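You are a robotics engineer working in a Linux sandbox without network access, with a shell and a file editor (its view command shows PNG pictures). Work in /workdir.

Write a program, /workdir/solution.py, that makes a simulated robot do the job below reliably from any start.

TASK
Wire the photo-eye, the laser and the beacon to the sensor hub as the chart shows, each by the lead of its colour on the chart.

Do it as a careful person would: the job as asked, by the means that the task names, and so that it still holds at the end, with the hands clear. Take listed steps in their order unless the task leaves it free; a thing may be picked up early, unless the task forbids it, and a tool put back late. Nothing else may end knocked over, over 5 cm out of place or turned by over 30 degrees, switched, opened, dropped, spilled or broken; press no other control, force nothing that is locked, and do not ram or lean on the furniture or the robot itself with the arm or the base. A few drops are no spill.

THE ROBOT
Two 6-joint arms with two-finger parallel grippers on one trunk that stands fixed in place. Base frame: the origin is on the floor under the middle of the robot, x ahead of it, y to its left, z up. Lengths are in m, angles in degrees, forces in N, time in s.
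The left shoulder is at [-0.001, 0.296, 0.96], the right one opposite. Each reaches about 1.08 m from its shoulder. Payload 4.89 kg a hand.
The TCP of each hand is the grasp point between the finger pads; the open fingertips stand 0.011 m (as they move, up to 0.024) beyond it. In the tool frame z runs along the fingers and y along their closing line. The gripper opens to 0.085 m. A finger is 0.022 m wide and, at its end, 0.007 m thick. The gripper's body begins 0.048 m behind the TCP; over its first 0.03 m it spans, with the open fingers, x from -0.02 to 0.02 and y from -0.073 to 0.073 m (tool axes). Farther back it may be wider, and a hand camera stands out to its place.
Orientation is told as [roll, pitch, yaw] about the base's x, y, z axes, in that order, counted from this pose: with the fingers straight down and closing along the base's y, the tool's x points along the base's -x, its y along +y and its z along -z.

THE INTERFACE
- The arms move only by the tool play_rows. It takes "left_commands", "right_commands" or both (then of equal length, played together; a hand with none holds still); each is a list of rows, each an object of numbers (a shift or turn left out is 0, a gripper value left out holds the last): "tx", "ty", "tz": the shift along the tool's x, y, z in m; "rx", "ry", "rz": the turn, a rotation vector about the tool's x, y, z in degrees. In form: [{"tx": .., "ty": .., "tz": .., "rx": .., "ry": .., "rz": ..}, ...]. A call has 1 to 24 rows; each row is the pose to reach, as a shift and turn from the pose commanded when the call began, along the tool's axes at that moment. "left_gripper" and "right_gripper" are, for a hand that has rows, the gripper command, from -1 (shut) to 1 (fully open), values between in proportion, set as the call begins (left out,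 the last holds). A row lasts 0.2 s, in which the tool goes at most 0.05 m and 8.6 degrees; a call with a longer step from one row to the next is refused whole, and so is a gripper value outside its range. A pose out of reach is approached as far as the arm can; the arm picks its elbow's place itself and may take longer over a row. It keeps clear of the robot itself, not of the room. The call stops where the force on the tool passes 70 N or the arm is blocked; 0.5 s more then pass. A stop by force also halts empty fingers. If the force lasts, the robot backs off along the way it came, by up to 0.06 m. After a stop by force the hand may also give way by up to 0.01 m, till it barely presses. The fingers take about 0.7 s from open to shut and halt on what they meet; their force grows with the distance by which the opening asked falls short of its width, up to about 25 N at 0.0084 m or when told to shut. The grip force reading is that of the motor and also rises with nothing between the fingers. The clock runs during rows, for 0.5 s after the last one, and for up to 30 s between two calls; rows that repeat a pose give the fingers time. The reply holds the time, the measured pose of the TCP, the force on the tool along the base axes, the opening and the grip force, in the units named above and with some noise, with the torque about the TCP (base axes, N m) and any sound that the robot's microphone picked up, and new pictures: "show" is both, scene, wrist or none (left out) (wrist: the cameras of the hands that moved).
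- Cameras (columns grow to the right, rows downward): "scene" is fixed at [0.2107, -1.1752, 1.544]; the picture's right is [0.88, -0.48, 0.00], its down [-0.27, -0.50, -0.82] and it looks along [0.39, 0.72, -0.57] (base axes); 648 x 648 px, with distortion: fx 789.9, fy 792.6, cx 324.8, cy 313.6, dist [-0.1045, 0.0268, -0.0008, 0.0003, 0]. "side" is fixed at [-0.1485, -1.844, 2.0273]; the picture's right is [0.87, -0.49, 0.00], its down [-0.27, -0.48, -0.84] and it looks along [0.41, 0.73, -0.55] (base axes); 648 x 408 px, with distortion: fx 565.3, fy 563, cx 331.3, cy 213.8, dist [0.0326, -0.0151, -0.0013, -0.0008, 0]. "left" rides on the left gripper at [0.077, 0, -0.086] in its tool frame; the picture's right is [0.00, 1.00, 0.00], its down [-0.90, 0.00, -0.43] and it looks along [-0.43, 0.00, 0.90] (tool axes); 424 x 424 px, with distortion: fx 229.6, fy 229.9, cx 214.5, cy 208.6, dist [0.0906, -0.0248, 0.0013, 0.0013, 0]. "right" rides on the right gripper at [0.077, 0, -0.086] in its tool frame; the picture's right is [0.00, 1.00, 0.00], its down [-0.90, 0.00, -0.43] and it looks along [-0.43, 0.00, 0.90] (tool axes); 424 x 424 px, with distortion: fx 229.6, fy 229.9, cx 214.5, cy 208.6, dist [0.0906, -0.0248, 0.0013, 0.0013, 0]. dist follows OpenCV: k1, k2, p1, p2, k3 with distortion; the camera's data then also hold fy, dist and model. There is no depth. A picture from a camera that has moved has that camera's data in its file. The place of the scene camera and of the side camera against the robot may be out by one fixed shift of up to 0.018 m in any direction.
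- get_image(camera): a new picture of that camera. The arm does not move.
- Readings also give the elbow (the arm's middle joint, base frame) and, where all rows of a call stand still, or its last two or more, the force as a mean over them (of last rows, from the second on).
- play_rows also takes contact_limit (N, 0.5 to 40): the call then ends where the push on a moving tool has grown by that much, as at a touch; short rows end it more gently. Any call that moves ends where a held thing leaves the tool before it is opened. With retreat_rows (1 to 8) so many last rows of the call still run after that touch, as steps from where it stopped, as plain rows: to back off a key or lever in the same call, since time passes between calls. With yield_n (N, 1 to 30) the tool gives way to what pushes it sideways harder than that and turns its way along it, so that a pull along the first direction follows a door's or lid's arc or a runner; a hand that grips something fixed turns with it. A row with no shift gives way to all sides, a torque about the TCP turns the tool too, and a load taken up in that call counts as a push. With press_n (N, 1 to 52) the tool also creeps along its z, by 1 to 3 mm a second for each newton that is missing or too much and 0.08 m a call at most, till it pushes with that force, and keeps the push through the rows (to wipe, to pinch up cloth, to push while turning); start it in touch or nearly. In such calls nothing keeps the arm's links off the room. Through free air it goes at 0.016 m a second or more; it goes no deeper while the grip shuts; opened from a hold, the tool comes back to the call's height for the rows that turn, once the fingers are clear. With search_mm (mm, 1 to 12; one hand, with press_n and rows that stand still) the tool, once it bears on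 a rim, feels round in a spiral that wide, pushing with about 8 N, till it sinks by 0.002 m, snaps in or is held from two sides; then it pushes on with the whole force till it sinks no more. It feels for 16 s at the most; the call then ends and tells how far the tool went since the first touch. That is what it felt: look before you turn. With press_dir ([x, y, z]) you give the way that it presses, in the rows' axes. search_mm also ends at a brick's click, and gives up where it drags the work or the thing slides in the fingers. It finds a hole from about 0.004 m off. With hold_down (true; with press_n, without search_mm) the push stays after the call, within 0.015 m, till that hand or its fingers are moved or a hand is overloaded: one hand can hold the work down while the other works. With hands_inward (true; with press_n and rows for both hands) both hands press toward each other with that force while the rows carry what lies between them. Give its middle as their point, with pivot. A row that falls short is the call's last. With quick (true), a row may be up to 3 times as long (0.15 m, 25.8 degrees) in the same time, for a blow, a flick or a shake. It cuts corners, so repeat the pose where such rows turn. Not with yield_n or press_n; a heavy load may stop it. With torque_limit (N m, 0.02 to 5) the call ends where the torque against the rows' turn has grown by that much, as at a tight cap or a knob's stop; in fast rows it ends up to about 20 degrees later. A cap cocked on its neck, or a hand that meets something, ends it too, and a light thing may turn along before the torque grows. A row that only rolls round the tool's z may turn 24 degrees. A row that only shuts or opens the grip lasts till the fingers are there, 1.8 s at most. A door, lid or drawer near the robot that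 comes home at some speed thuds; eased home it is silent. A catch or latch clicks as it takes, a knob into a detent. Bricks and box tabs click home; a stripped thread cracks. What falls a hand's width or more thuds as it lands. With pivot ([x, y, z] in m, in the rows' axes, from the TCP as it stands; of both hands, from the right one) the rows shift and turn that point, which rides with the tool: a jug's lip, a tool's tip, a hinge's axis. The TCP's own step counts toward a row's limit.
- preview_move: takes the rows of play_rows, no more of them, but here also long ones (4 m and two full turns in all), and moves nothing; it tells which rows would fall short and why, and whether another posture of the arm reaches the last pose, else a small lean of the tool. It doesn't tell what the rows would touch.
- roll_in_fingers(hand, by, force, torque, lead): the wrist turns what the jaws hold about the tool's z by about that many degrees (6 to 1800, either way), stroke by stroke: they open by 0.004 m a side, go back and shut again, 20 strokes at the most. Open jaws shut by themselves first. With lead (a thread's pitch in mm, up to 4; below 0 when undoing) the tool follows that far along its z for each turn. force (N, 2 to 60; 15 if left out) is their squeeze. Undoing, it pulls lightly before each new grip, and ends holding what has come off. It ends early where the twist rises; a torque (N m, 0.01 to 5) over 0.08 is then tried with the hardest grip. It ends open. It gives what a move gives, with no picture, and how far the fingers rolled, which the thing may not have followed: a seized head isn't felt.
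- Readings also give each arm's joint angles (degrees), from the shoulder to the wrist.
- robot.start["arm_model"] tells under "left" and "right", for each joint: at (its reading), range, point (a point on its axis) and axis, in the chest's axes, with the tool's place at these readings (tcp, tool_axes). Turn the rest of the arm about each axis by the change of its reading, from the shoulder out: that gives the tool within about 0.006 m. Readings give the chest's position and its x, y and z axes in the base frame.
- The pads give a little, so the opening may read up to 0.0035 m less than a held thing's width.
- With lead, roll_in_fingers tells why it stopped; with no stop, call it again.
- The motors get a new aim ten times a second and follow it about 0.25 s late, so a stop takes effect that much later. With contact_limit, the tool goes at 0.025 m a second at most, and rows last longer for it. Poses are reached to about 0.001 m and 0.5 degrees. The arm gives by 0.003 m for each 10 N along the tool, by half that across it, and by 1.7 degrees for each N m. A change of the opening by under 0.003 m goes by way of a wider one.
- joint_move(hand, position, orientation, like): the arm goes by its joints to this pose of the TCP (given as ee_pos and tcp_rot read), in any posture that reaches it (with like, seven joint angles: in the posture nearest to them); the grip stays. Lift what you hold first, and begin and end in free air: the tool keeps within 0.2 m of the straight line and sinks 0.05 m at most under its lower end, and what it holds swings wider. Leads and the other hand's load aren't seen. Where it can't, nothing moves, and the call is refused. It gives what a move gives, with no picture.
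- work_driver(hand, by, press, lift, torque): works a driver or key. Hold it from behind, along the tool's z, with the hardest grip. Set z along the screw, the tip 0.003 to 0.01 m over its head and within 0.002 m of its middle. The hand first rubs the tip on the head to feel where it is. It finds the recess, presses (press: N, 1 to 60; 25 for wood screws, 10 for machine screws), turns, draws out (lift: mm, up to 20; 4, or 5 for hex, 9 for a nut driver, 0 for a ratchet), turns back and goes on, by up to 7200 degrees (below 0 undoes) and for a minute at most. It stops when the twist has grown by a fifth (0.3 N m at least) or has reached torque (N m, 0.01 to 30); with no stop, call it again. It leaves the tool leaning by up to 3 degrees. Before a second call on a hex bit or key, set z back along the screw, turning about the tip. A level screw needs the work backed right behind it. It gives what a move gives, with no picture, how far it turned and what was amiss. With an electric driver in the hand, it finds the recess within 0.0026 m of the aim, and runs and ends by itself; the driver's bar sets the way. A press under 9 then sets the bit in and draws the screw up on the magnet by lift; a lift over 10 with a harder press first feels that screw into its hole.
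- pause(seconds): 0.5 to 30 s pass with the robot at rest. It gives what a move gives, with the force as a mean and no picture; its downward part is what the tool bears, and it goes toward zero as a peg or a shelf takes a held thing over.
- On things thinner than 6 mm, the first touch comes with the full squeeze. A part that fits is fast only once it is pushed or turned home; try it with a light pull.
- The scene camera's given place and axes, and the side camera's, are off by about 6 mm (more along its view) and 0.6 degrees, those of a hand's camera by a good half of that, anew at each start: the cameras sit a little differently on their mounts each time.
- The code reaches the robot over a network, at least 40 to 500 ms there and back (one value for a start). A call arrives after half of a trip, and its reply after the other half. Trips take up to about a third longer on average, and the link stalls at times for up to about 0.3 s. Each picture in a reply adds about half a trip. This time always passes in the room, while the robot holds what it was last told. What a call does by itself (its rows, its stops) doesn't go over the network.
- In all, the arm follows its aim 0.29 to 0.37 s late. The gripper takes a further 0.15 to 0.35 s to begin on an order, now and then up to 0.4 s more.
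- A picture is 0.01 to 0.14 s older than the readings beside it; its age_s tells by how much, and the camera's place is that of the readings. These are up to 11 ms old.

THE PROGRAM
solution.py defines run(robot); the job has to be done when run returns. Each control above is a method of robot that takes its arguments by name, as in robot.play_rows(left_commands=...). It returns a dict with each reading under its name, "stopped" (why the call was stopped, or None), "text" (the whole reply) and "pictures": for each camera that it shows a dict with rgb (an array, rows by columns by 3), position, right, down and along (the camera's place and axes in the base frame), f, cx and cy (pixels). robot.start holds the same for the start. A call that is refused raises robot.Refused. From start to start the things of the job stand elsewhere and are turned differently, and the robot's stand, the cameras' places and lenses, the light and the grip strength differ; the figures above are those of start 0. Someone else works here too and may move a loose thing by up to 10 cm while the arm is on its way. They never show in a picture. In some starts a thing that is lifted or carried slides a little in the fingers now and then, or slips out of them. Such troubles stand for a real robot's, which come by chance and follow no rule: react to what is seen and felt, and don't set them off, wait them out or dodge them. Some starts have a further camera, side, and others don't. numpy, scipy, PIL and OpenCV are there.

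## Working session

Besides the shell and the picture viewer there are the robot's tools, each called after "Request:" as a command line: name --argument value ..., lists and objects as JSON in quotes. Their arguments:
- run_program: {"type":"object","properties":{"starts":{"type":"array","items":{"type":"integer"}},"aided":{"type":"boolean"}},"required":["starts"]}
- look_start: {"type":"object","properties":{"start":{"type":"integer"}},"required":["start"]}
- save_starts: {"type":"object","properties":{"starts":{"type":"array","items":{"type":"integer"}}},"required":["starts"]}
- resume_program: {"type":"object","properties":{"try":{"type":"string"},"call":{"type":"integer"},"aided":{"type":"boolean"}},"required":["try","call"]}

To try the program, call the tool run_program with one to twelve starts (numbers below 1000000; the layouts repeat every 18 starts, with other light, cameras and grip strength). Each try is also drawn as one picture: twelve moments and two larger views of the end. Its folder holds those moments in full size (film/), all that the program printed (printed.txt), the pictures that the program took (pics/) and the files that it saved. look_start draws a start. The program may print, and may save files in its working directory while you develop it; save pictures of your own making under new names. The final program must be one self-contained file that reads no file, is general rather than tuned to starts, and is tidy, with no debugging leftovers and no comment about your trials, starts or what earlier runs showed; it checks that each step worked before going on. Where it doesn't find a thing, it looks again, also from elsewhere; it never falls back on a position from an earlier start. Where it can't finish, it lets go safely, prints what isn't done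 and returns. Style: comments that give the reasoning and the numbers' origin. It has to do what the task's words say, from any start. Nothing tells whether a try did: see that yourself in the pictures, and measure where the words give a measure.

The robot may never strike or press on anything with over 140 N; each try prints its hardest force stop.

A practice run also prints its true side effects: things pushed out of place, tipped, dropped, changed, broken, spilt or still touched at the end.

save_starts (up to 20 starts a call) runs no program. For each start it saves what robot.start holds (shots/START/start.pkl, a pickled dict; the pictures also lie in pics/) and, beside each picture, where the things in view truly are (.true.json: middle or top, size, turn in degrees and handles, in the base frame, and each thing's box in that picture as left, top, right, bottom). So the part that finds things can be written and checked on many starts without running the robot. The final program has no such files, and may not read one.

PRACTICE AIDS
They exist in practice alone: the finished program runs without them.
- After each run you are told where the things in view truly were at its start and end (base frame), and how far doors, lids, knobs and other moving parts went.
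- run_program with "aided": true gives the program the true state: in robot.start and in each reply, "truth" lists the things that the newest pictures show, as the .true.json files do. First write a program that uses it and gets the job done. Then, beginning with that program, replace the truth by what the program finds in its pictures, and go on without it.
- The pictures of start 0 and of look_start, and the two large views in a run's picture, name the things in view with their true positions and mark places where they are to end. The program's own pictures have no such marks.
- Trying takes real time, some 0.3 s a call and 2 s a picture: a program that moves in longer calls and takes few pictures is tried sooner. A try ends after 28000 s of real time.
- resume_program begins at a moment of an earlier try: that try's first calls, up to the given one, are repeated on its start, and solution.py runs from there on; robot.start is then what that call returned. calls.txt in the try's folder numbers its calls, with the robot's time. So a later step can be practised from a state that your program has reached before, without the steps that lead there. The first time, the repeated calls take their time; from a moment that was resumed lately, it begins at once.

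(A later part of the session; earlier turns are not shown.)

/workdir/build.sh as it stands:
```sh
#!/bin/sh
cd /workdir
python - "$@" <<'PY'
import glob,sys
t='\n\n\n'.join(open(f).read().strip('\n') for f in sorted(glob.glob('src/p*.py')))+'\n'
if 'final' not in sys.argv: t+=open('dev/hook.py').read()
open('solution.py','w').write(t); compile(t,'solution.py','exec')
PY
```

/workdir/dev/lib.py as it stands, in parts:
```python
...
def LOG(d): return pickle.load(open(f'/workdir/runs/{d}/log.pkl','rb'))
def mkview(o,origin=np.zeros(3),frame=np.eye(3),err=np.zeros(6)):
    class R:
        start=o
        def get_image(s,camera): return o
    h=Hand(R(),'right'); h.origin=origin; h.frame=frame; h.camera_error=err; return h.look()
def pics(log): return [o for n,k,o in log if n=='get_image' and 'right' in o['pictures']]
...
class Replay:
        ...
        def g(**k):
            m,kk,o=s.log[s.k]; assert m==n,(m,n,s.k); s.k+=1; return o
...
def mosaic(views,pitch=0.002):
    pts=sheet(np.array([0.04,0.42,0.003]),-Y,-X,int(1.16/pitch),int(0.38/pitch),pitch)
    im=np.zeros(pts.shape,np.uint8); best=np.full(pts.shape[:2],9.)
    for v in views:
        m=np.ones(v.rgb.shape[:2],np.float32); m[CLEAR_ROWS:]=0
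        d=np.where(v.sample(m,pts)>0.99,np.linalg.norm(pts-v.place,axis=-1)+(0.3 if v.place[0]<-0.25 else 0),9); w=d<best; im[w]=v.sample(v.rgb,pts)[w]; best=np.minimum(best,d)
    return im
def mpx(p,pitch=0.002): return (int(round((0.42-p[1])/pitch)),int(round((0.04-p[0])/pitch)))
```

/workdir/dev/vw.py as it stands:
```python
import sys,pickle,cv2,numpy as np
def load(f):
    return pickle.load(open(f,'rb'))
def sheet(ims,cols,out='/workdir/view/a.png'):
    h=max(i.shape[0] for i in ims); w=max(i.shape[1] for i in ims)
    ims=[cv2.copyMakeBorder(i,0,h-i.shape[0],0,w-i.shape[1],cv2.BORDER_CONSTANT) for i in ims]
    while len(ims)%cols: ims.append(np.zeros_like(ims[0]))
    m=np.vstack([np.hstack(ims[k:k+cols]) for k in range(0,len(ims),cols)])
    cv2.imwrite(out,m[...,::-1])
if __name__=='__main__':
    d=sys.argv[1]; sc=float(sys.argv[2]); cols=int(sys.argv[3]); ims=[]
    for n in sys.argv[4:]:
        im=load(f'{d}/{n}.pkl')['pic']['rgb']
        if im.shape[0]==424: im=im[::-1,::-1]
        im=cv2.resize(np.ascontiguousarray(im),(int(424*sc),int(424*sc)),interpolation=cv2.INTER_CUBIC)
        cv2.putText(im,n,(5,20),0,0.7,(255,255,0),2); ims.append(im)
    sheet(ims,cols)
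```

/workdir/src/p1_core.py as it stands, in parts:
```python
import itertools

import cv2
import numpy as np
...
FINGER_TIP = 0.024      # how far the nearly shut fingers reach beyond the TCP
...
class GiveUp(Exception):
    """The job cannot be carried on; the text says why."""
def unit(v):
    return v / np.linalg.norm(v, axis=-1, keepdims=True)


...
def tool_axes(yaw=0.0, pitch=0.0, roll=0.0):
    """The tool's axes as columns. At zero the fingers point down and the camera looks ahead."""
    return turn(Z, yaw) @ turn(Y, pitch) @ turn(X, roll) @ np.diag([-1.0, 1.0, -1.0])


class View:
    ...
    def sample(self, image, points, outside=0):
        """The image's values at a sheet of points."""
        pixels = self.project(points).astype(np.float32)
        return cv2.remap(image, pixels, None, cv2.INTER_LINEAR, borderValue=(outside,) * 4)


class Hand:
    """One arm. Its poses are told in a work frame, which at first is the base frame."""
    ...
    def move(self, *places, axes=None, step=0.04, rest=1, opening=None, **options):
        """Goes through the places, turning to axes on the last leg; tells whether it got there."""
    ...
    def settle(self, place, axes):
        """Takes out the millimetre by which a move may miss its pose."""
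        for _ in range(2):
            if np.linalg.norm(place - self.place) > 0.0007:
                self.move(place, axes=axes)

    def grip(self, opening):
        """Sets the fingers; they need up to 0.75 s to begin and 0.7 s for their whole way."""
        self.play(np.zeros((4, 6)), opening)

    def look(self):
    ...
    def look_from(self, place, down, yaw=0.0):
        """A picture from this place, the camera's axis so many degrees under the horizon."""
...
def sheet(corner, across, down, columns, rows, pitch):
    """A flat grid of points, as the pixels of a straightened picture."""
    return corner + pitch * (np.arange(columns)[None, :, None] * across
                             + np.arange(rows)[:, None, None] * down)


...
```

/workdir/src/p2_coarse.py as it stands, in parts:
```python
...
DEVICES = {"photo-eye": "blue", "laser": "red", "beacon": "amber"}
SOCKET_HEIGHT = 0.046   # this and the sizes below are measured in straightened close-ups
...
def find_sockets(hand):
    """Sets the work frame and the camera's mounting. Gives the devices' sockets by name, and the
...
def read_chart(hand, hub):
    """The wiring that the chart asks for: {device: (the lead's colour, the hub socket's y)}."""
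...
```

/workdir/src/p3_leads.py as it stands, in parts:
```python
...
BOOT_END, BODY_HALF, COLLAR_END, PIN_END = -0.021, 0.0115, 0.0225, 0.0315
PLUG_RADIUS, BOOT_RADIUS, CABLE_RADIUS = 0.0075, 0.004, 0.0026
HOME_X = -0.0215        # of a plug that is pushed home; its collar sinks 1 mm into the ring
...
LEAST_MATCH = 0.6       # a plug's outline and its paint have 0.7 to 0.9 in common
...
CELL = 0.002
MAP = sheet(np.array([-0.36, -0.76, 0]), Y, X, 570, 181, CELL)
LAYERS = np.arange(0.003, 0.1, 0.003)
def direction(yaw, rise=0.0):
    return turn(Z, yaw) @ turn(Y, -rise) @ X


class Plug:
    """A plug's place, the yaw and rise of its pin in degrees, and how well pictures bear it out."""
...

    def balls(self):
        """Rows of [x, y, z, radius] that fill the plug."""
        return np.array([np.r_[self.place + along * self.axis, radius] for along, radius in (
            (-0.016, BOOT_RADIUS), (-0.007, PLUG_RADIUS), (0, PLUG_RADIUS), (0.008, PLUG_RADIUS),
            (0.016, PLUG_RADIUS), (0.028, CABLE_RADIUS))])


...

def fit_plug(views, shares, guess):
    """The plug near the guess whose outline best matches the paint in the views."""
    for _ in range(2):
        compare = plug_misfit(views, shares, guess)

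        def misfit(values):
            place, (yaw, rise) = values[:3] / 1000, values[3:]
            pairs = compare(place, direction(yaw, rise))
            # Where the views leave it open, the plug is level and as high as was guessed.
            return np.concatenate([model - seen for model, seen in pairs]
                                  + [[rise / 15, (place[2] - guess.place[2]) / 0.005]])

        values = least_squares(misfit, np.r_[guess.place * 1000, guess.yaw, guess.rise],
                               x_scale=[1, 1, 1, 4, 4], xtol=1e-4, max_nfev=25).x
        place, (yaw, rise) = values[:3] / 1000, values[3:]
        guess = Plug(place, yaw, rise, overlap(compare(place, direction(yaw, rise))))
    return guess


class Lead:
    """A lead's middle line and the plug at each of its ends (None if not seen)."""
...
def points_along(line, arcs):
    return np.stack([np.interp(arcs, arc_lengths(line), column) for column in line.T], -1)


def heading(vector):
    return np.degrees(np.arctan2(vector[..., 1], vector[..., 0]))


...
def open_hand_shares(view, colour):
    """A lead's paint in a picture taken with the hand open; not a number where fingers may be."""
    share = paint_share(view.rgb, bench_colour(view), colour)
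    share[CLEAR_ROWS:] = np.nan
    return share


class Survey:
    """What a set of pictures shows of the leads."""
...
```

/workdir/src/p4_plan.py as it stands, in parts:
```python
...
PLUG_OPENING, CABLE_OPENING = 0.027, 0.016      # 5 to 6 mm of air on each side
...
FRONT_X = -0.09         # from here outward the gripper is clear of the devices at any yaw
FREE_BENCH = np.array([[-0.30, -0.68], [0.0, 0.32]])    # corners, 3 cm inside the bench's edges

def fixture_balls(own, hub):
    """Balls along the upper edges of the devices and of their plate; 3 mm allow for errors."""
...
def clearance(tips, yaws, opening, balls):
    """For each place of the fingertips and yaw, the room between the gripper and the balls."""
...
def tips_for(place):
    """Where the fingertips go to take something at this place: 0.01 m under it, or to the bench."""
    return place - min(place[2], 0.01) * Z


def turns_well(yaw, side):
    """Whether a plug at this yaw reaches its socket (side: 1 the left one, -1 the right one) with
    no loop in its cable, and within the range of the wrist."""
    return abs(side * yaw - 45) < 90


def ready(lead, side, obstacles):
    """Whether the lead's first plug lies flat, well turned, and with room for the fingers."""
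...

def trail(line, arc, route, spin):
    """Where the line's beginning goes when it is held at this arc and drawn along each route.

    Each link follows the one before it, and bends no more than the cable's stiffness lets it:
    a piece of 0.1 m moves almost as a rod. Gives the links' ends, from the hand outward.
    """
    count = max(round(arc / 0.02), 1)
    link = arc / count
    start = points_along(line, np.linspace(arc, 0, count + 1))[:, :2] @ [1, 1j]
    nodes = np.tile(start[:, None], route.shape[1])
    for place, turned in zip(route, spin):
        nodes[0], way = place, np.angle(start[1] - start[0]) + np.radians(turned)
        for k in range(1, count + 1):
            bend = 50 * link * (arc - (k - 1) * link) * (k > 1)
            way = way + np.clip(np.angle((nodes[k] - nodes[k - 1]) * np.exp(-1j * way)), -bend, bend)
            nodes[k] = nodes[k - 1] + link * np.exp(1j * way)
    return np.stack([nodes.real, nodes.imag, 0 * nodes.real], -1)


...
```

View /workdir/view/a.png

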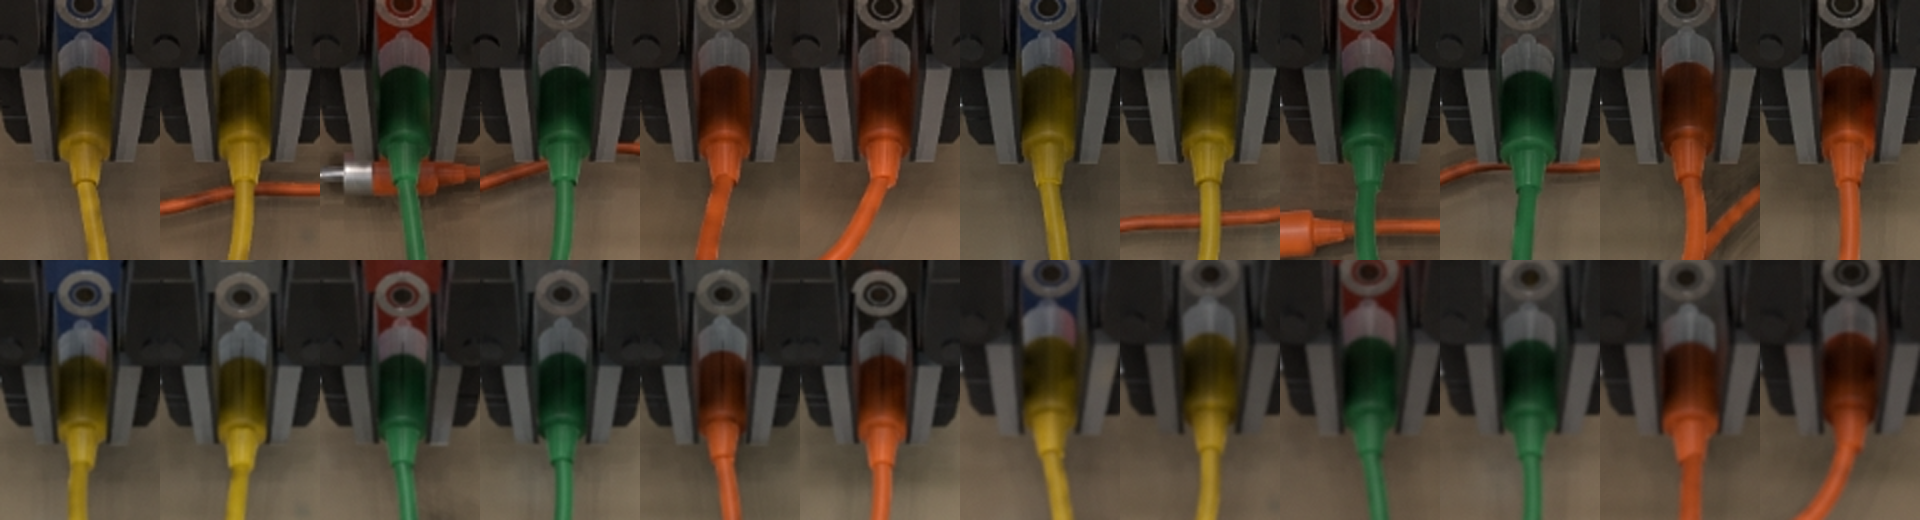

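```bash
cd /workdir && python - <<'EOF'
s=open('src/p4_plan.py').read()
a=s.index('def trail(')
s=s[:a]+'''Grasp = namedtuple("Grasp", "cost arc place yaw end_yaw opening")


def grasps(lead, side, anchored, fixtures, others, tried):
    """The ways to hold a lead so as to move its first plug, the best first.

    anchored tells that the other plug is in its socket; tried are the places of earlier grasps.
    Costs are in metres of cable between the fingers and that plug.
    """
    length = lead.arc[-1]
    spots = [(arc, plug.place, sign * plug.axis, PLUG_OPENING)
             for plug, arc, sign in zip(lead.plugs, (BODY_HALF, length - BODY_HALF), (1, -1))
             if plug and plug.place[2] < SOCKET_HEIGHT - 0.01]
    # On the cable the fingers keep off the boots, and 0.12 m off a plug that is in its socket.
    for arc in np.arange(0.05, length - (0.12 if anchored else 0.05), 0.006):
        ahead, place, behind = points_along(lead.line, arc + np.array([-0.012, 0, 0.012]))
        spots.append((arc, place, unit(ahead - behind), CABLE_OPENING))
    found = []
    for arc, place, way, opening in spots:
        hard, soft, raised = (clearance(tips_for(place), heading(way), opening, balls)[0]
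                              for balls in (fixtures, others, others[others[:, 2] > 0.005]))
        if hard < 0.001 or abs(way[2]) > 0.5:
            continue
        cost = arc + 4 * place[2] + 0.2 * sum(np.linalg.norm(place - other) < 0.03 for other in tried)
        if opening == PLUG_OPENING and soft < 0.002:
            # A plug's middle is higher than a flat cable, so fingers that land on one still hold.
            cost, soft = cost + 0.06, raised
        # The piece in the hand is to end along the rail, the plug to this side. Of the two ways
        # to hold it, one keeps the yaw within 90 degrees throughout.
        spin = (side * 90 - heading(way) + 180) % 360 - 180
        end_yaw = np.copysign(90, spin)
        cost += 20 * max(0.004 - hard, 0) + 100 * max(0.002 - soft, 0)
        found.append(Grasp(cost, arc, place, end_yaw - spin, end_yaw, opening))
    return sorted(found, key=lambda grasp: grasp.cost)


def trail(line, arc, route, spin):
    """Where the line's beginning goes when it is held at this arc and drawn along each route.

    The 0.06 m next to the fingers move and turn with them; beyond that each link only follows
    the one before it. Gives the links' ends, from the hand outward.
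    """
    count = max(round(arc / 0.02), 1)
    start = points_along(line, np.linspace(arc, 0, count + 1))[:, :2] @ [1, 1j]
    nodes = np.tile(start[:, None], route.shape[1])
    for place, turned in zip(route, spin):
        nodes[:4] = place + (start[:4, None] - start[0]) * np.exp(1j * np.radians(turned))
        for k in range(4, count + 1):
            nodes[k] = nodes[k - 1] + arc / count * np.exp(1j * np.angle(nodes[k] - nodes[k - 1]))
    return np.stack([nodes.real, nodes.imag, 0 * nodes.real], -1)


def free_spot(lead, grasp, side, anchored, fixtures, others):
    """Where to carry this grasp so that the lead's first plug lies free, and what that costs."""
    goals = (np.arange(-0.255, -0.1, 0.03)[:, None] + 1j * np.arange(-0.5, 0.28, 0.03)).ravel()
    start, via = complex(*grasp.place[:2]), complex(min(grasp.place[0], FRONT_X), grasp.place[1])
    parts = np.linspace(0, 1, 25)[1:]
    route = np.vstack([start + np.outer(parts[3::4], via - start + 0 * goals),
                       via + np.outer(parts, goals - via)])
    spin, rest = np.r_[np.zeros(6), (grasp.end_yaw - grasp.yaw) * parts], lead.arc[-1] - grasp.arc
    nodes = trail(lead.line, grasp.arc, route, spin)
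    axis = unit(nodes[-1] - nodes[-2])
    room = clearance(nodes[-1] - BODY_HALF * axis, heading(axis), PLUG_OPENING, np.vstack([fixtures, others]))
    # The farther the plug trails behind the hand, the more room its forecast needs.
    cost = 15 * np.maximum(0.03 + 0.1 * grasp.arc - room, 0) + ~turns_well(heading(axis), side)
    # A short way is best, and one that does not draw this lead across another.
    crosses = (abs(route[6:, :, None] - others[:, :2] @ [1, 1j]) < 0.01).any((0, 2))
    cost += 0.5 * abs(goals - via) + 0.1 * crosses
    if anchored:
        # The cable stays slack between the hand and the socket.
        cost[abs(goals - complex(*lead.line[-1, :2])) > 0.85 * rest - 0.02] = np.inf
    else:
        nodes = np.vstack([nodes, trail(lead.line[::-1], rest, route, spin)])
    outside = np.maximum(FREE_BENCH[0] - nodes[..., :2], nodes[..., :2] - FREE_BENCH[1])
    cost += 10 * outside.max((0, 2), initial=0)
    goal = goals[np.argmin(cost)]
    return np.array([goal.real, goal.imag]), cost.min()
'''
s=s.replace("[[-0.30, -0.68], [0.0, 0.32]]","[[-0.30, -0.80], [0.0, 0.32]]")
open('src/p4_plan.py','w').write(s)

s=open('src/p1_core.py').read()
s=s.replace("import itertools\n","import itertools\nfrom collections import Counter, namedtuple\n")
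open('src/p1_core.py','w').write(s)

s=open('src/p3_leads.py').read()
s=s.replace("MAP = sheet(np.array([-0.36, -0.76, 0]), Y, X, 570, 181, CELL)","MAP = sheet(np.array([-0.36, -0.86, 0]), Y, X, 630, 181, CELL)")
s=s.replace('''def fit_plug(views, shares, guess):
    """The plug near the guess whose outline best matches the paint in the views."""
''','''def fit_plug(views, shares, guess):
    """The plug near the guess whose outline best matches the paint in the views."""
    # The plug is level and as high as was guessed, as far as the views leave that open; one view
    # leaves it open altogether.
    firmness = 1 if len(views) > 1 else 100
''')
s=s.replace('''            # Where the views leave it open, the plug is level and as high as was guessed.
            return np.concatenate([model - seen for model, seen in pairs]
                                  + [[rise / 15, (place[2] - guess.place[2]) / 0.005]])
''','''            strayed = firmness * np.array([rise / 15, (place[2] - guess.place[2]) / 0.005])
            return np.concatenate([model - seen for model, seen in pairs] + [strayed])
''')
s=s.replace('''    def balls(self):
        return np.vstack([np.c_[self.line''','''    def from_end(self, end):
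        """The same lead, beginning at this end (0 or 1)."""
        return Lead(self.line[::-1], self.plugs[::-1]) if end else self

    def balls(self):
        return np.vstack([np.c_[self.line''')
open('src/p3_leads.py','w').write(s)
EOF
cat > src/p5_work.py <<'EOF'
# ---------------------------------------------------------------- handling
# Heights are those of the TCP. The fingertips pass 0.11 m over the bench when empty, and 0.08 m
# over it with a lead: the wired ones stand about 0.05 m high.

TRAVEL, CARRY = 0.11 + FINGER_TIP, 0.08 + FINGER_TIP
BEFORE_SOCKET = -0.043      # a held plug's x with its pin 0.01 m off the face


def at_height(place, height):
    return np.r_[place[:2], height]


def surveys(hand):
    """Surveys from ever more viewpoints, by turns near the rail and far from it: first along the
    rail, then over the bench to its right, then from new places in between."""
    views = []
    for far_first, ys in ((0, (0.27, 0.12, -0.03, -0.18, -0.33)), (1, (-0.5, -0.66)),
                          (1, (0.3, 0.15, 0, -0.15, -0.3))):
        stops = [((-0.33, y, 0.34), 45) if (k + far_first) % 2 else ((-0.15, y, 0.34), 66)
                 for k, y in enumerate(ys)]
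        if abs(hand.place[1] - ys[-1]) < abs(hand.place[1] - ys[0]):
            stops.reverse()
        views = views + [hand.look_from(*stop) for stop in stops]
        yield Survey(views)


def hover(hand, place, yaw, opening):
    """A picture from over a grasp; the camera then lies in the upright plane through the lead."""
    if not hand.move(at_height(place, TRAVEL), axes=tool_axes(yaw), opening=opening, rest=2):
        raise GiveUp("the arm was stopped on its way to a lead: " + hand.reply["stopped"])
    return hand.look()


def let_go(hand, opening):
    hand.grip(opening)
    hand.move(at_height(hand.place, TRAVEL), step=0.02, rest=0)


def take(hand, place, yaw, opening):
    """Comes down on what lies at the place and shuts on it. If that fails it goes up again."""
    axes, tips = tool_axes(yaw), tips_for(place)
    hand.move(at_height(place, TRAVEL), axes=axes, rest=0)
    if hand.move(tips + (FINGER_TIP + 0.012) * Z, axes=axes, step=0.02, contact_limit=6):
        # The bench is felt for, as a cable is only 5 mm thick; then the fingers come off it again.
        hand.move(tips + (FINGER_TIP - 0.004) * Z, axes=axes, step=0.002, rest=0, contact_limit=5)
        if hand.place[2] - FINGER_TIP < place[2] - 0.001:
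            hand.move(hand.place + 0.0007 * Z, opening=0, rest=4)
            # The pads give a little: a plug reads 0.0147 m, and a cable 0.0045 m.
            if abs(hand.opening - (0.0147 if opening == PLUG_OPENING else 0.0045)) < 0.003:
                return True
    print(f"The grasp failed, with the fingers {hand.opening:.4f} m open at {hand.place.round(3)}.")
    let_go(hand, opening)
    return False


def set_down(hand, place, yaw, opening):
    """Lowers what the hand holds to the bench at this place and leaves it there."""
    hand.move(at_height(place, FINGER_TIP + 0.003), axes=tool_axes(yaw), step=0.01, contact_limit=5)
    let_go(hand, opening)


def shift(hand, colour, grasp, *stops):
    """Lifts the lead at the grasp, draws it away from the rail and by way of the stops, and lays
    it down at the last of them."""
    across, along = direction(grasp.yaw + 90), direction(grasp.yaw)
    view = hover(hand, grasp.place, grasp.yaw, grasp.opening)
    strip = sheet(grasp.place - 0.015 * across - 0.006 * along, across, along, 61, 25, 0.0005)
    profile = np.nan_to_num(view.sample(open_hand_shares(view, colour), strip)).mean(0)
    aside = 0.0005 * (np.flatnonzero(profile >= profile.max() / 2).mean() - 30)
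    if profile.max() < 0.3 or abs(aside) > 0.004:
        print(f"The {colour} lead is not where it was seen.")
        return
    if not take(hand, grasp.place + aside * across, grasp.yaw, grasp.opening):
        return
    low = hand.place + 0.012 * Z
    way = [at_height(stop, CARRY) for stop in (np.minimum(low, [FRONT_X, 9, 9]), *stops)]
    # The lead comes down along the last 0.05 m of its way, and so is laid out and not heaped.
    last = way[-1] - way[-2]
    way[-1] = way[-1] - last * min(0.05 / max(np.linalg.norm(last), 1e-6), 1)
    # A lead slides with about 1 N; 4 N tell that it is caught, well before a plug gives at 8.5 N.
    if hand.move(low, *way, axes=tool_axes(grasp.end_yaw), step=0.02, rest=0, contact_limit=4):
        set_down(hand, stops[-1], grasp.end_yaw, grasp.opening)
    else:
        print(f"Drawing the {colour} lead ended early: {hand.reply['stopped'][:90]}", hand.place.round(3))
        set_down(hand, hand.place, hand.yaw, grasp.opening)


def push_home(hand):
    """Pushes the held plug straight in, and tells whether it went home."""
    # The pin slides in with 9 N. The fingers' edges stay 3 mm off the face.
    hand.move(np.r_[-0.014, hand.place[1:]], axes=tool_axes(), step=0.0015, rest=0, contact_limit=16)
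    print("   push", hand.place.round(4), hand.reply.get("heard"))
    return "snap" in str(hand.reply.get("heard")) or abs(hand.place[0] - HOME_X) < 0.002


def plug_in(hand, colour, plug, y):
    """Takes a plug that lies on the bench to the socket at y."""
    view = hover(hand, plug.place, plug.yaw, PLUG_OPENING)
    lying = Plug(at_height(plug.place, PLUG_RADIUS), plug.yaw)
    seen = fit_plug([view], [open_hand_shares(view, colour)], lying)
    print("   hover", (seen.place - plug.place).round(4), round(seen.yaw - plug.yaw), round(seen.match, 2))
    if seen.match < LEAST_MATCH or np.linalg.norm(seen.place - lying.place) > 0.005 or seen.axis @ lying.axis < 0.97:
        print(f"The {colour} plug is not where it was seen.")
        return
    if not take(hand, seen.place, seen.yaw, PLUG_OPENING):
        return
    hand.look()
    # The plug was taken on the bench, so it rises to the socket just as far as the hand does.
    before = np.array([BEFORE_SOCKET, y, hand.place[2] + SOCKET_HEIGHT - PLUG_RADIUS])
    up = at_height(seen.place, CARRY)
    out, front = np.r_[min(up[0], FRONT_X), up[1:]], np.array([FRONT_X, y, CARRY])
    if (hand.move(up, out, front, axes=tool_axes(), step=0.025, rest=0)
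            and hand.move(at_height(before, CARRY), axes=tool_axes(), step=0.025, rest=0)
            and hand.move(before, axes=tool_axes(), step=0.02, rest=2, contact_limit=6)):
        hand.settle(before, tool_axes())
        hand.look()
        if push_home(hand):
            let_go(hand, PLUG_OPENING)
            return
        hand.move(before, step=0.005)
    print(f"The {colour} plug did not go in: {hand.reply['stopped']}", hand.opening)
    if hand.opening < 0.01:
        let_go(hand, PLUG_OPENING)
        return
    hand.move(at_height(hand.place, CARRY), front, rest=0)
    hand.move(out, axes=tool_axes(seen.yaw), step=0.025, rest=0)
    hand.move(up, step=0.025, rest=0)
    set_down(hand, seen.place, seen.yaw, PLUG_OPENING)


def press_again(hand, plug, y):
    """Takes a plug that has come a little way out of the socket at y, and pushes it home."""
    place = np.array([plug.place[0], y, SOCKET_HEIGHT + 0.007])
    hover(hand, place, 0, PLUG_OPENING)
    if take(hand, place, 0, PLUG_OPENING):
        push_home(hand)
        let_go(hand, PLUG_OPENING)


# ---------------------------------------------------------------- the job

# A lead that is left lying before the rail ends up under the wired ones, and snags them when it
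# is drawn out. So the second and the third wait on the free strip of bench to the right, with
# their right plugs at these places; the third lies beyond the reach of the second's loose end.
LANES = (None, np.array([-0.25, -0.65]), np.array([-0.145, -0.76]))


class Job:
    """Looks, does the one handling that is due, and looks again, until all plugs are seen home."""

    def __init__(self, hand):
        self.hand, self.undone = hand, list(DEVICES)
        self.wires, self.fixtures = [], None
        self.depths = {}            # by socket: its plug's x in the first survey after the push
        self.tried, self.laid_aside = [], Counter()

    def is_home(self, y, plug):
        """A survey has a plug's x to 2 mm, and a change of it to 0.4 mm."""
        if plug and plug.place[0] > HOME_X - 0.0035:
            return plug.place[0] > self.depths.setdefault(y, plug.place[0]) - 0.001
        return False

    def due(self, survey):
        """The wire whose lead is to be handled, and the end to be plugged in (0 left, 1 right;
        None to lay the lead aside). None if all plugs are home."""
        plugs = [[survey.plug_in(colour, y) for y in ys] for _, colour, ys in self.wires]
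        home = [list(map(self.is_home, ys, pair)) for (_, _, ys), pair in zip(self.wires, plugs)]
        print(round(self.hand.reply["time"]), len(survey.views), *[f"{c[0]}:{l.arc[-1]:.3f}{'' if l.whole else '!'}" if l else "-" for c, l in survey.leads.items()],
              *[f"{p.place[0] * 1000:.1f}" for pair in plugs for p in pair if p])
        self.undone = [device for (device, _, _), pair in zip(self.wires, home) if not all(pair)]
        if not self.undone:
            return None
        first = [all(pair) for pair in home].index(False)
        for later in range(first + 1, len(self.wires)):
            lead = survey.leads[self.wires[later][1]]
            # A lead's loose end comes to lie 0.1 m to the right of its right socket.
            in_the_way = lead and lead.line[:, 1].max() > self.wires[first][2][1] - 0.1
            if in_the_way and not any(plugs[later]) and self.laid_aside[later] < 6:
                return later, None
        return first, home[first].index(False)

    def clear(self, survey, colour, lead, side, anchored, lane=None):
        """Lays the lead's first plug free, or in the lane if the lead can be held near that plug.
        Tells whether there was any way to hold it."""
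        others = survey.balls(but=colour)
        options = grasps(lead, side, anchored, self.fixtures, others, self.tried)[:12]
        if not options:
            return False
        grasp = options[0]
        if lane is not None and grasp.arc < 0.07:
            stops = np.array([lane[0], grasp.place[1] - 0.08]), lane + [0, grasp.arc]
        else:
            spots = [free_spot(lead, option, side, anchored, self.fixtures, others) for option in options]
            best = np.argmin([option.cost + cost for option, (_, cost) in zip(options, spots)])
            grasp, stops = options[best], spots[best][:1]
        print(f"Moving the {colour} lead, held {grasp.arc:.2f} m from its plug.", grasp.place.round(3), round(grasp.yaw), round(grasp.cost, 2), stops[-1].round(3))
        self.tried.append(grasp.place)
        shift(self.hand, colour, grasp, *stops)
        return True

    def handle(self, survey, index, end):
        _, colour, ys = self.wires[index]
        lead = survey.leads[colour]
        if end is None:
            self.laid_aside[index] += 1
            self.clear(survey, colour, lead.from_end(np.argmin(lead.line[[0, -1], 1])), -1, False, LANES[index])
            return
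        self.depths.pop(ys[end], None)
        loose, other = survey.plug_in(colour, ys[end]), survey.plug_in(colour, ys[1 - end])
        if loose:
            print(f"Pushing a {colour} plug home again.")
            press_again(self.hand, loose, ys[end])
            return
        if not lead:
            raise GiveUp(f"the {colour} lead was not found")
        # The left plug goes to the left socket, so that the lead hangs in an open bow.
        side, ends = (1, -1)[end], lead.line[[0, -1]]
        lead = lead.from_end(np.argmax(np.linalg.norm(ends - other.place, axis=1) if other else ends[:, 1]))
        if ready(lead, side, np.vstack([self.fixtures, survey.balls(but=colour)])):
            print(f"Plugging the {colour} lead in at y = {ys[end]:.3f}.", lead.plugs[0].place.round(3), round(lead.plugs[0].yaw))
            plug_in(self.hand, colour, lead.plugs[0], ys[end])
        elif not self.clear(survey, colour, lead, side, bool(other)):
            raise GiveUp(f"the fingers have no room at the {colour} lead")

    def do(self):
        own, hub = find_sockets(self.hand)
        self.fixtures = fixture_balls(own, hub)
        self.wires = [(device, colour, sorted((own[device], y), reverse=True))
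                      for device, (colour, y) in read_chart(self.hand, hub).items()]
        # The job takes about nine handlings when nothing goes wrong.
        for _ in range(18):
            for survey in surveys(self.hand):
                due = self.due(survey)
                if due is None:
                    return
                lead = survey.leads[self.wires[due[0]][1]]
                if lead and lead.whole:
                    break
            self.handle(survey, *due)
        raise GiveUp("too many attempts failed")


def run(robot):
    job = Job(Hand(robot, "right"))
    try:
        # The right arm reaches everything; the left one waits before its own shoulder.
        Hand(robot, "left").move(np.array([0.42, 0.33, 1.08]), rest=0)
        job.do()
        print("All three devices are wired.")
    except (GiveUp, robot.Refused) as reason:
        print(f"Not wired: {', '.join(job.undone)}; {reason}.")
EOF
cat > dev/t4.py <<'EOF'
from lib import *
import time
CAL=pickle.load(open('/workdir/dev/cal007.pkl','rb')); ims=[]
own={'photo-eye':0.245,'laser':0.145,'beacon':-0.245}; hub=[(y,0) for y in (0.0275,-0.0175,-0.0625,-0.1075)]
import lib
G=Job.clear.__globals__
for s,(o0,fr,err,ys) in CAL.items():
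    P=pics(LOG(f'007_start{s}'))[-5:]; t0=time.time()
    views=[mkview(o,o0,fr,err) for o in P]; S=Survey(views); im=mosaic(views)
    def fake(hand,c,g,*stops):
        pts=[g.place,*stops]
        for a,b in zip(pts,pts[1:]): cv2.arrowedLine(im,mpx(a),mpx(b),{'yellow':(255,255,0),'green':(0,255,0),'orange':(255,0,0)}[c],1,tipLength=0.05)
    G['shift']=fake
    J=Job(None); J.fixtures=fixture_balls(own,hub); J.wires=[('e','yellow',[.245,-.0175]),('l','green',[.145,-.1075]),('b','orange',[.0275,-.245])]
    print(s); t0=time.time()
    J.handle(S,1,None); J.handle(S,2,None); print(time.time()-t0)
    ims.append(im)
vsheet(ims,3)
EOF
cd dev && python t4.py; cd .. && ./build.sh
```

```text
0
Moving the green lead, held 0.01 m from its plug. [-0.105 -0.245  0.007] -84 0.04 [-0.25  -0.639]
Moving the orange lead, held 0.13 m from its plug. [-0.026 -0.171  0.003] 88 0.19 [-0.225 -0.23 ]
0.1907210350036621
2
Moving the green lead, held 0.01 m from its plug. [-0.13  -0.26   0.007] -87 0.04 [-0.25  -0.639]
Moving the orange lead, held 0.01 m from its plug. [-0.071 -0.306  0.007] -89 0.04 [-0.145 -0.748]
0.07448816299438477
7
Moving the green lead, held 0.01 m from its plug. [-0.1   -0.266  0.007] -85 0.04 [-0.25  -0.639]
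Moving the orange lead, held 0.09 m from its plug. [-0.034 -0.175  0.003] 88 0.1 [-0.195 -0.17 ]
0.4424595832824707
9
Moving the green lead, held 0.01 m from its plug. [-0.167 -0.202  0.006] -90 0.04 [-0.25  -0.639]
Moving the orange lead, held 0.09 m from its plug. [-0.039 -0.162  0.003] 69 0.1 [-0.225 -0.2  ]
0.18771791458129883
12
Moving the green lead, held 0.01 m from its plug. [-0.128 -0.297  0.007] -82 0.04 [-0.25  -0.639]
Moving the orange lead, held 0.05 m from its plug. [-0.066 -0.252  0.003] 87 0.06 [-0.145 -0.71 ]
0.06367969512939453
16
Moving the green lead, held 0.01 m from its plug. [-0.156 -0.301  0.008] 88 0.04 [-0.25  -0.639]
Moving the orange lead, held 0.11 m from its plug. [-0.051 -0.168  0.003] 76 0.12 [-0.255 -0.17 ]
0.30666518211364746
107
Moving the green lead, held 0.01 m from its plug. [-0.144 -0.245  0.008] -78 0.04 [-0.25  -0.639]
Moving the orange lead, held 0.01 m from its plug. [-0.071 -0.263  0.008] 85 0.06 [-0.145 -0.748]
0.07268667221069336
115
Moving the green lead, held 0.01 m from its plug. [-0.099 -0.269  0.007] -85 0.04 [-0.25  -0.639]
Moving the orange lead, held 0.10 m from its plug. [-0.034 -0.178  0.003] 87 0.11 [-0.195 -0.17 ]
0.5086832046508789
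```

```bash
cd /workdir && ls && wc -l src/*.py solution.py && cat src/p1_core.py
```

```text
build.sh
dev
pics
runs
shots
solution.py
src
start0
view
   190 src/p1_core.py
   262 src/p2_coarse.py
   229 src/p3_leads.py
   138 src/p4_plan.py
   251 src/p5_work.py
  1088 solution.py
  2158 total
import itertools
from collections import Counter, namedtuple

import cv2
import numpy as np
from scipy import ndimage
from scipy.optimize import least_squares
from scipy.sparse import coo_matrix
from scipy.sparse.csgraph import connected_components, dijkstra
from scipy.spatial import cKDTree
from scipy.spatial.transform import Rotation

X, Y, Z = np.eye(3)

# The hand, from the robot's description.
FULL_OPENING = 0.085
CAMERA_ON_TOOL = np.array([0.077, 0.0, -0.086])
CAMERA_TILT = 25.5      # degrees between the fingers and the hand camera's axis
FINGER_TIP = 0.024      # how far the nearly shut fingers reach beyond the TCP
CLEAR_ROWS = 228        # the open fingers cover no row of a hand picture above this one


class GiveUp(Exception):
    """The job cannot be carried on; the text says why."""


def unit(v):
    return v / np.linalg.norm(v, axis=-1, keepdims=True)


def turn(axis, degrees):
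    return Rotation.from_rotvec(axis * degrees, degrees=True).as_matrix()


def tool_axes(yaw=0.0, pitch=0.0, roll=0.0):
    """The tool's axes as columns. At zero the fingers point down and the camera looks ahead."""
    return turn(Z, yaw) @ turn(Y, pitch) @ turn(X, roll) @ np.diag([-1.0, 1.0, -1.0])


class View:
    """A hand camera's picture, with the camera's place and axes (rows: right, down, along)."""

    def __init__(self, rgb, lens, dist, place, axes):
        self.rgb, self.lens, self.dist, self.place, self.axes = rgb, lens, dist, place, axes

    def remounted(self, error):
        """The same picture with the camera shifted (m) and turned (rad) along its own axes."""
        axes = Rotation.from_rotvec(error[3:]).as_matrix().T @ self.axes
        return View(self.rgb, self.lens, self.dist, self.place + error[:3] @ self.axes, axes)

    def project(self, points):
        """Pixels of points; those far outside the field of view get a pixel off the picture."""
        q = (points - self.place) @ self.axes.T
        depth = np.maximum(q[..., 2], 1e-6)
        x, y = np.clip(q[..., 0] / depth, -1.3, 1.3), np.clip(q[..., 1] / depth, -1.3, 1.3)
        k1, k2, p1, p2, k3 = self.dist
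        r = x * x + y * y
        gain = 1 + r * (k1 + r * (k2 + r * k3))
        u = x * gain + 2 * p1 * x * y + p2 * (r + 2 * x * x)
        v = y * gain + 2 * p2 * x * y + p1 * (r + 2 * y * y)
        return np.stack([u, v], -1) * np.diag(self.lens)[:2] + self.lens[:2, 2]

    def rays(self, pixels):
        flat = cv2.undistortPoints(np.reshape(pixels, (-1, 1, 2)).astype(float), self.lens, self.dist)
        return unit(np.c_[flat[:, 0], np.ones(len(flat))] @ self.axes)

    def sample(self, image, points, outside=0):
        """The image's values at a sheet of points."""
        pixels = self.project(points).astype(np.float32)
        return cv2.remap(image, pixels, None, cv2.INTER_LINEAR, borderValue=(outside,) * 4)


class Hand:
    """One arm. Its poses are told in a work frame, which at first is the base frame."""

    def __init__(self, robot, side):
        self.robot, self.side, self.reply = robot, side, robot.start
        self.origin, self.frame = np.zeros(3), np.eye(3)
        self.camera_error = np.zeros(6)

    def reading(self, name):
        return np.array(self.reply[f"{self.side}_{name}"])

    @property
    def place(self):
        return (self.reading("ee_pos") - self.origin) @ self.frame

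    @property
    def axes(self):
        roll, pitch, yaw = self.reading("tcp_rot")
        return self.frame.T @ tool_axes(yaw, pitch, roll)

    @property
    def opening(self):
        return float(self.reading("opening"))

    @property
    def yaw(self):
        closing = self.axes[:, 1]
        return np.degrees(np.arctan2(-closing[0], closing[1]))

    def move_frame(self, origin, yaw):
        self.origin, self.frame = self.origin + self.frame @ origin, self.frame @ turn(Z, yaw)

    def play(self, rows, opening=None, **options):
        """Plays rows of [shift, turn] in the tool's axes; tells whether they ran to their end."""
        names = ("tx", "ty", "tz", "rx", "ry", "rz")
        options[self.side + "_commands"] = [dict(zip(names, map(float, row))) for row in rows]
        if opening is not None:
            options[self.side + "_gripper"] = 2 * opening / FULL_OPENING - 1
        self.reply = self.robot.play_rows(**options)
        return not self.reply["stopped"]

    def move(self, *places, axes=None, step=0.04, rest=1, opening=None, **options):
        """Goes through the places, turning to axes on the last leg; tells whether it got there."""
        path = [(self.place, self.axes)]
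        for leg, place in enumerate(places, 1):
            start, start_axes = path[-1]
            spin = lean = np.zeros(3)
            if axes is not None and leg == len(places):
                # The wrist cannot pass a yaw of 180 degrees, so yaw goes by way of zero.
                spin = Z * (np.degrees(np.arctan2(-axes[0, 1], axes[1, 1])) - self.yaw)
                lean = Rotation.from_matrix((turn(spin, 1) @ start_axes).T @ axes).as_rotvec(True)
            # 7.5 degrees a row stays under the limit of 8.6.
            count = 1 + int(max(np.linalg.norm(place - start) / step,
                                np.hypot(spin[2], np.linalg.norm(lean)) / 7.5))
            for part in np.arange(1, count + 1) / count:
                path.append((start + part * (place - start),
                             turn(spin, part) @ start_axes @ turn(lean, part)))
        path += [path[-1]] * rest
        # A call takes 24 rows, and 20 of them turn the tool by well under half a turn.
        for first in range(0, len(path) - 1, 20):
            start, start_axes = path[first]
            rows = [np.r_[(place - start) @ start_axes,
                          Rotation.from_matrix(start_axes.T @ now).as_rotvec(True)]
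                    for place, now in path[first + 1:first + 21]]
            if not self.play(rows, opening, **options):
                return False
            opening = None
        return True

    def settle(self, place, axes):
        """Takes out the millimetre by which a move may miss its pose."""
        for _ in range(2):
            if np.linalg.norm(place - self.place) > 0.0007:
                self.move(place, axes=axes)

    def grip(self, opening):
        """Sets the fingers; they need up to 0.75 s to begin and 0.7 s for their whole way."""
        self.play(np.zeros((4, 6)), opening)

    def look(self):
        picture = self.robot.get_image(camera=self.side)["pictures"][self.side]
        lens = np.array([[picture["f"], 0, picture["cx"]],
                         [0, picture.get("fy", picture["f"]), picture["cy"]], [0, 0, 1]])
        axes = np.array([picture["right"], picture["down"], picture["along"]]) @ self.frame
        view = View(np.ascontiguousarray(picture["rgb"]), lens,
                    np.array(picture.get("dist", np.zeros(5)), float),
                    (np.array(picture["position"]) - self.origin) @ self.frame, axes)
        return view.remounted(self.camera_error)

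    def look_from(self, place, down, yaw=0.0):
        """A picture from this place, the camera's axis so many degrees under the horizon."""
        axes = tool_axes(yaw, down + CAMERA_TILT - 90)
        # Two rows of rest, since a picture is up to 0.14 s older than its readings.
        if not self.move(np.array(place) - axes @ CAMERA_ON_TOOL, axes=axes, rest=2,
                         opening=FULL_OPENING):
            raise GiveUp("the arm was stopped on its way to a viewpoint: " + self.reply["stopped"])
        return self.look()


def meet(places, rays):
    """The point nearest to all the rays, and by how much the worst one misses it."""
    across = np.eye(3) - rays[:, :, None] * rays[:, None, :]
    point = np.linalg.lstsq(across.sum(0), np.einsum("nij,nj->i", across, places), rcond=None)[0]
    return point, np.linalg.norm(np.einsum("nij,nj->ni", across, point - places), axis=1).max()


def sheet(corner, across, down, columns, rows, pitch):
    """A flat grid of points, as the pixels of a straightened picture."""
    return corner + pitch * (np.arange(columns)[None, :, None] * across
                             + np.arange(rows)[:, None, None] * down)


def blobs(mask, smallest):
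    """The masks of the connected patches that have at least so many pixels."""
    count, labels, stats, _ = cv2.connectedComponentsWithStats(mask.astype(np.uint8))
    return [labels == k for k in range(1, count) if stats[k, cv2.CC_STAT_AREA] >= smallest]
```

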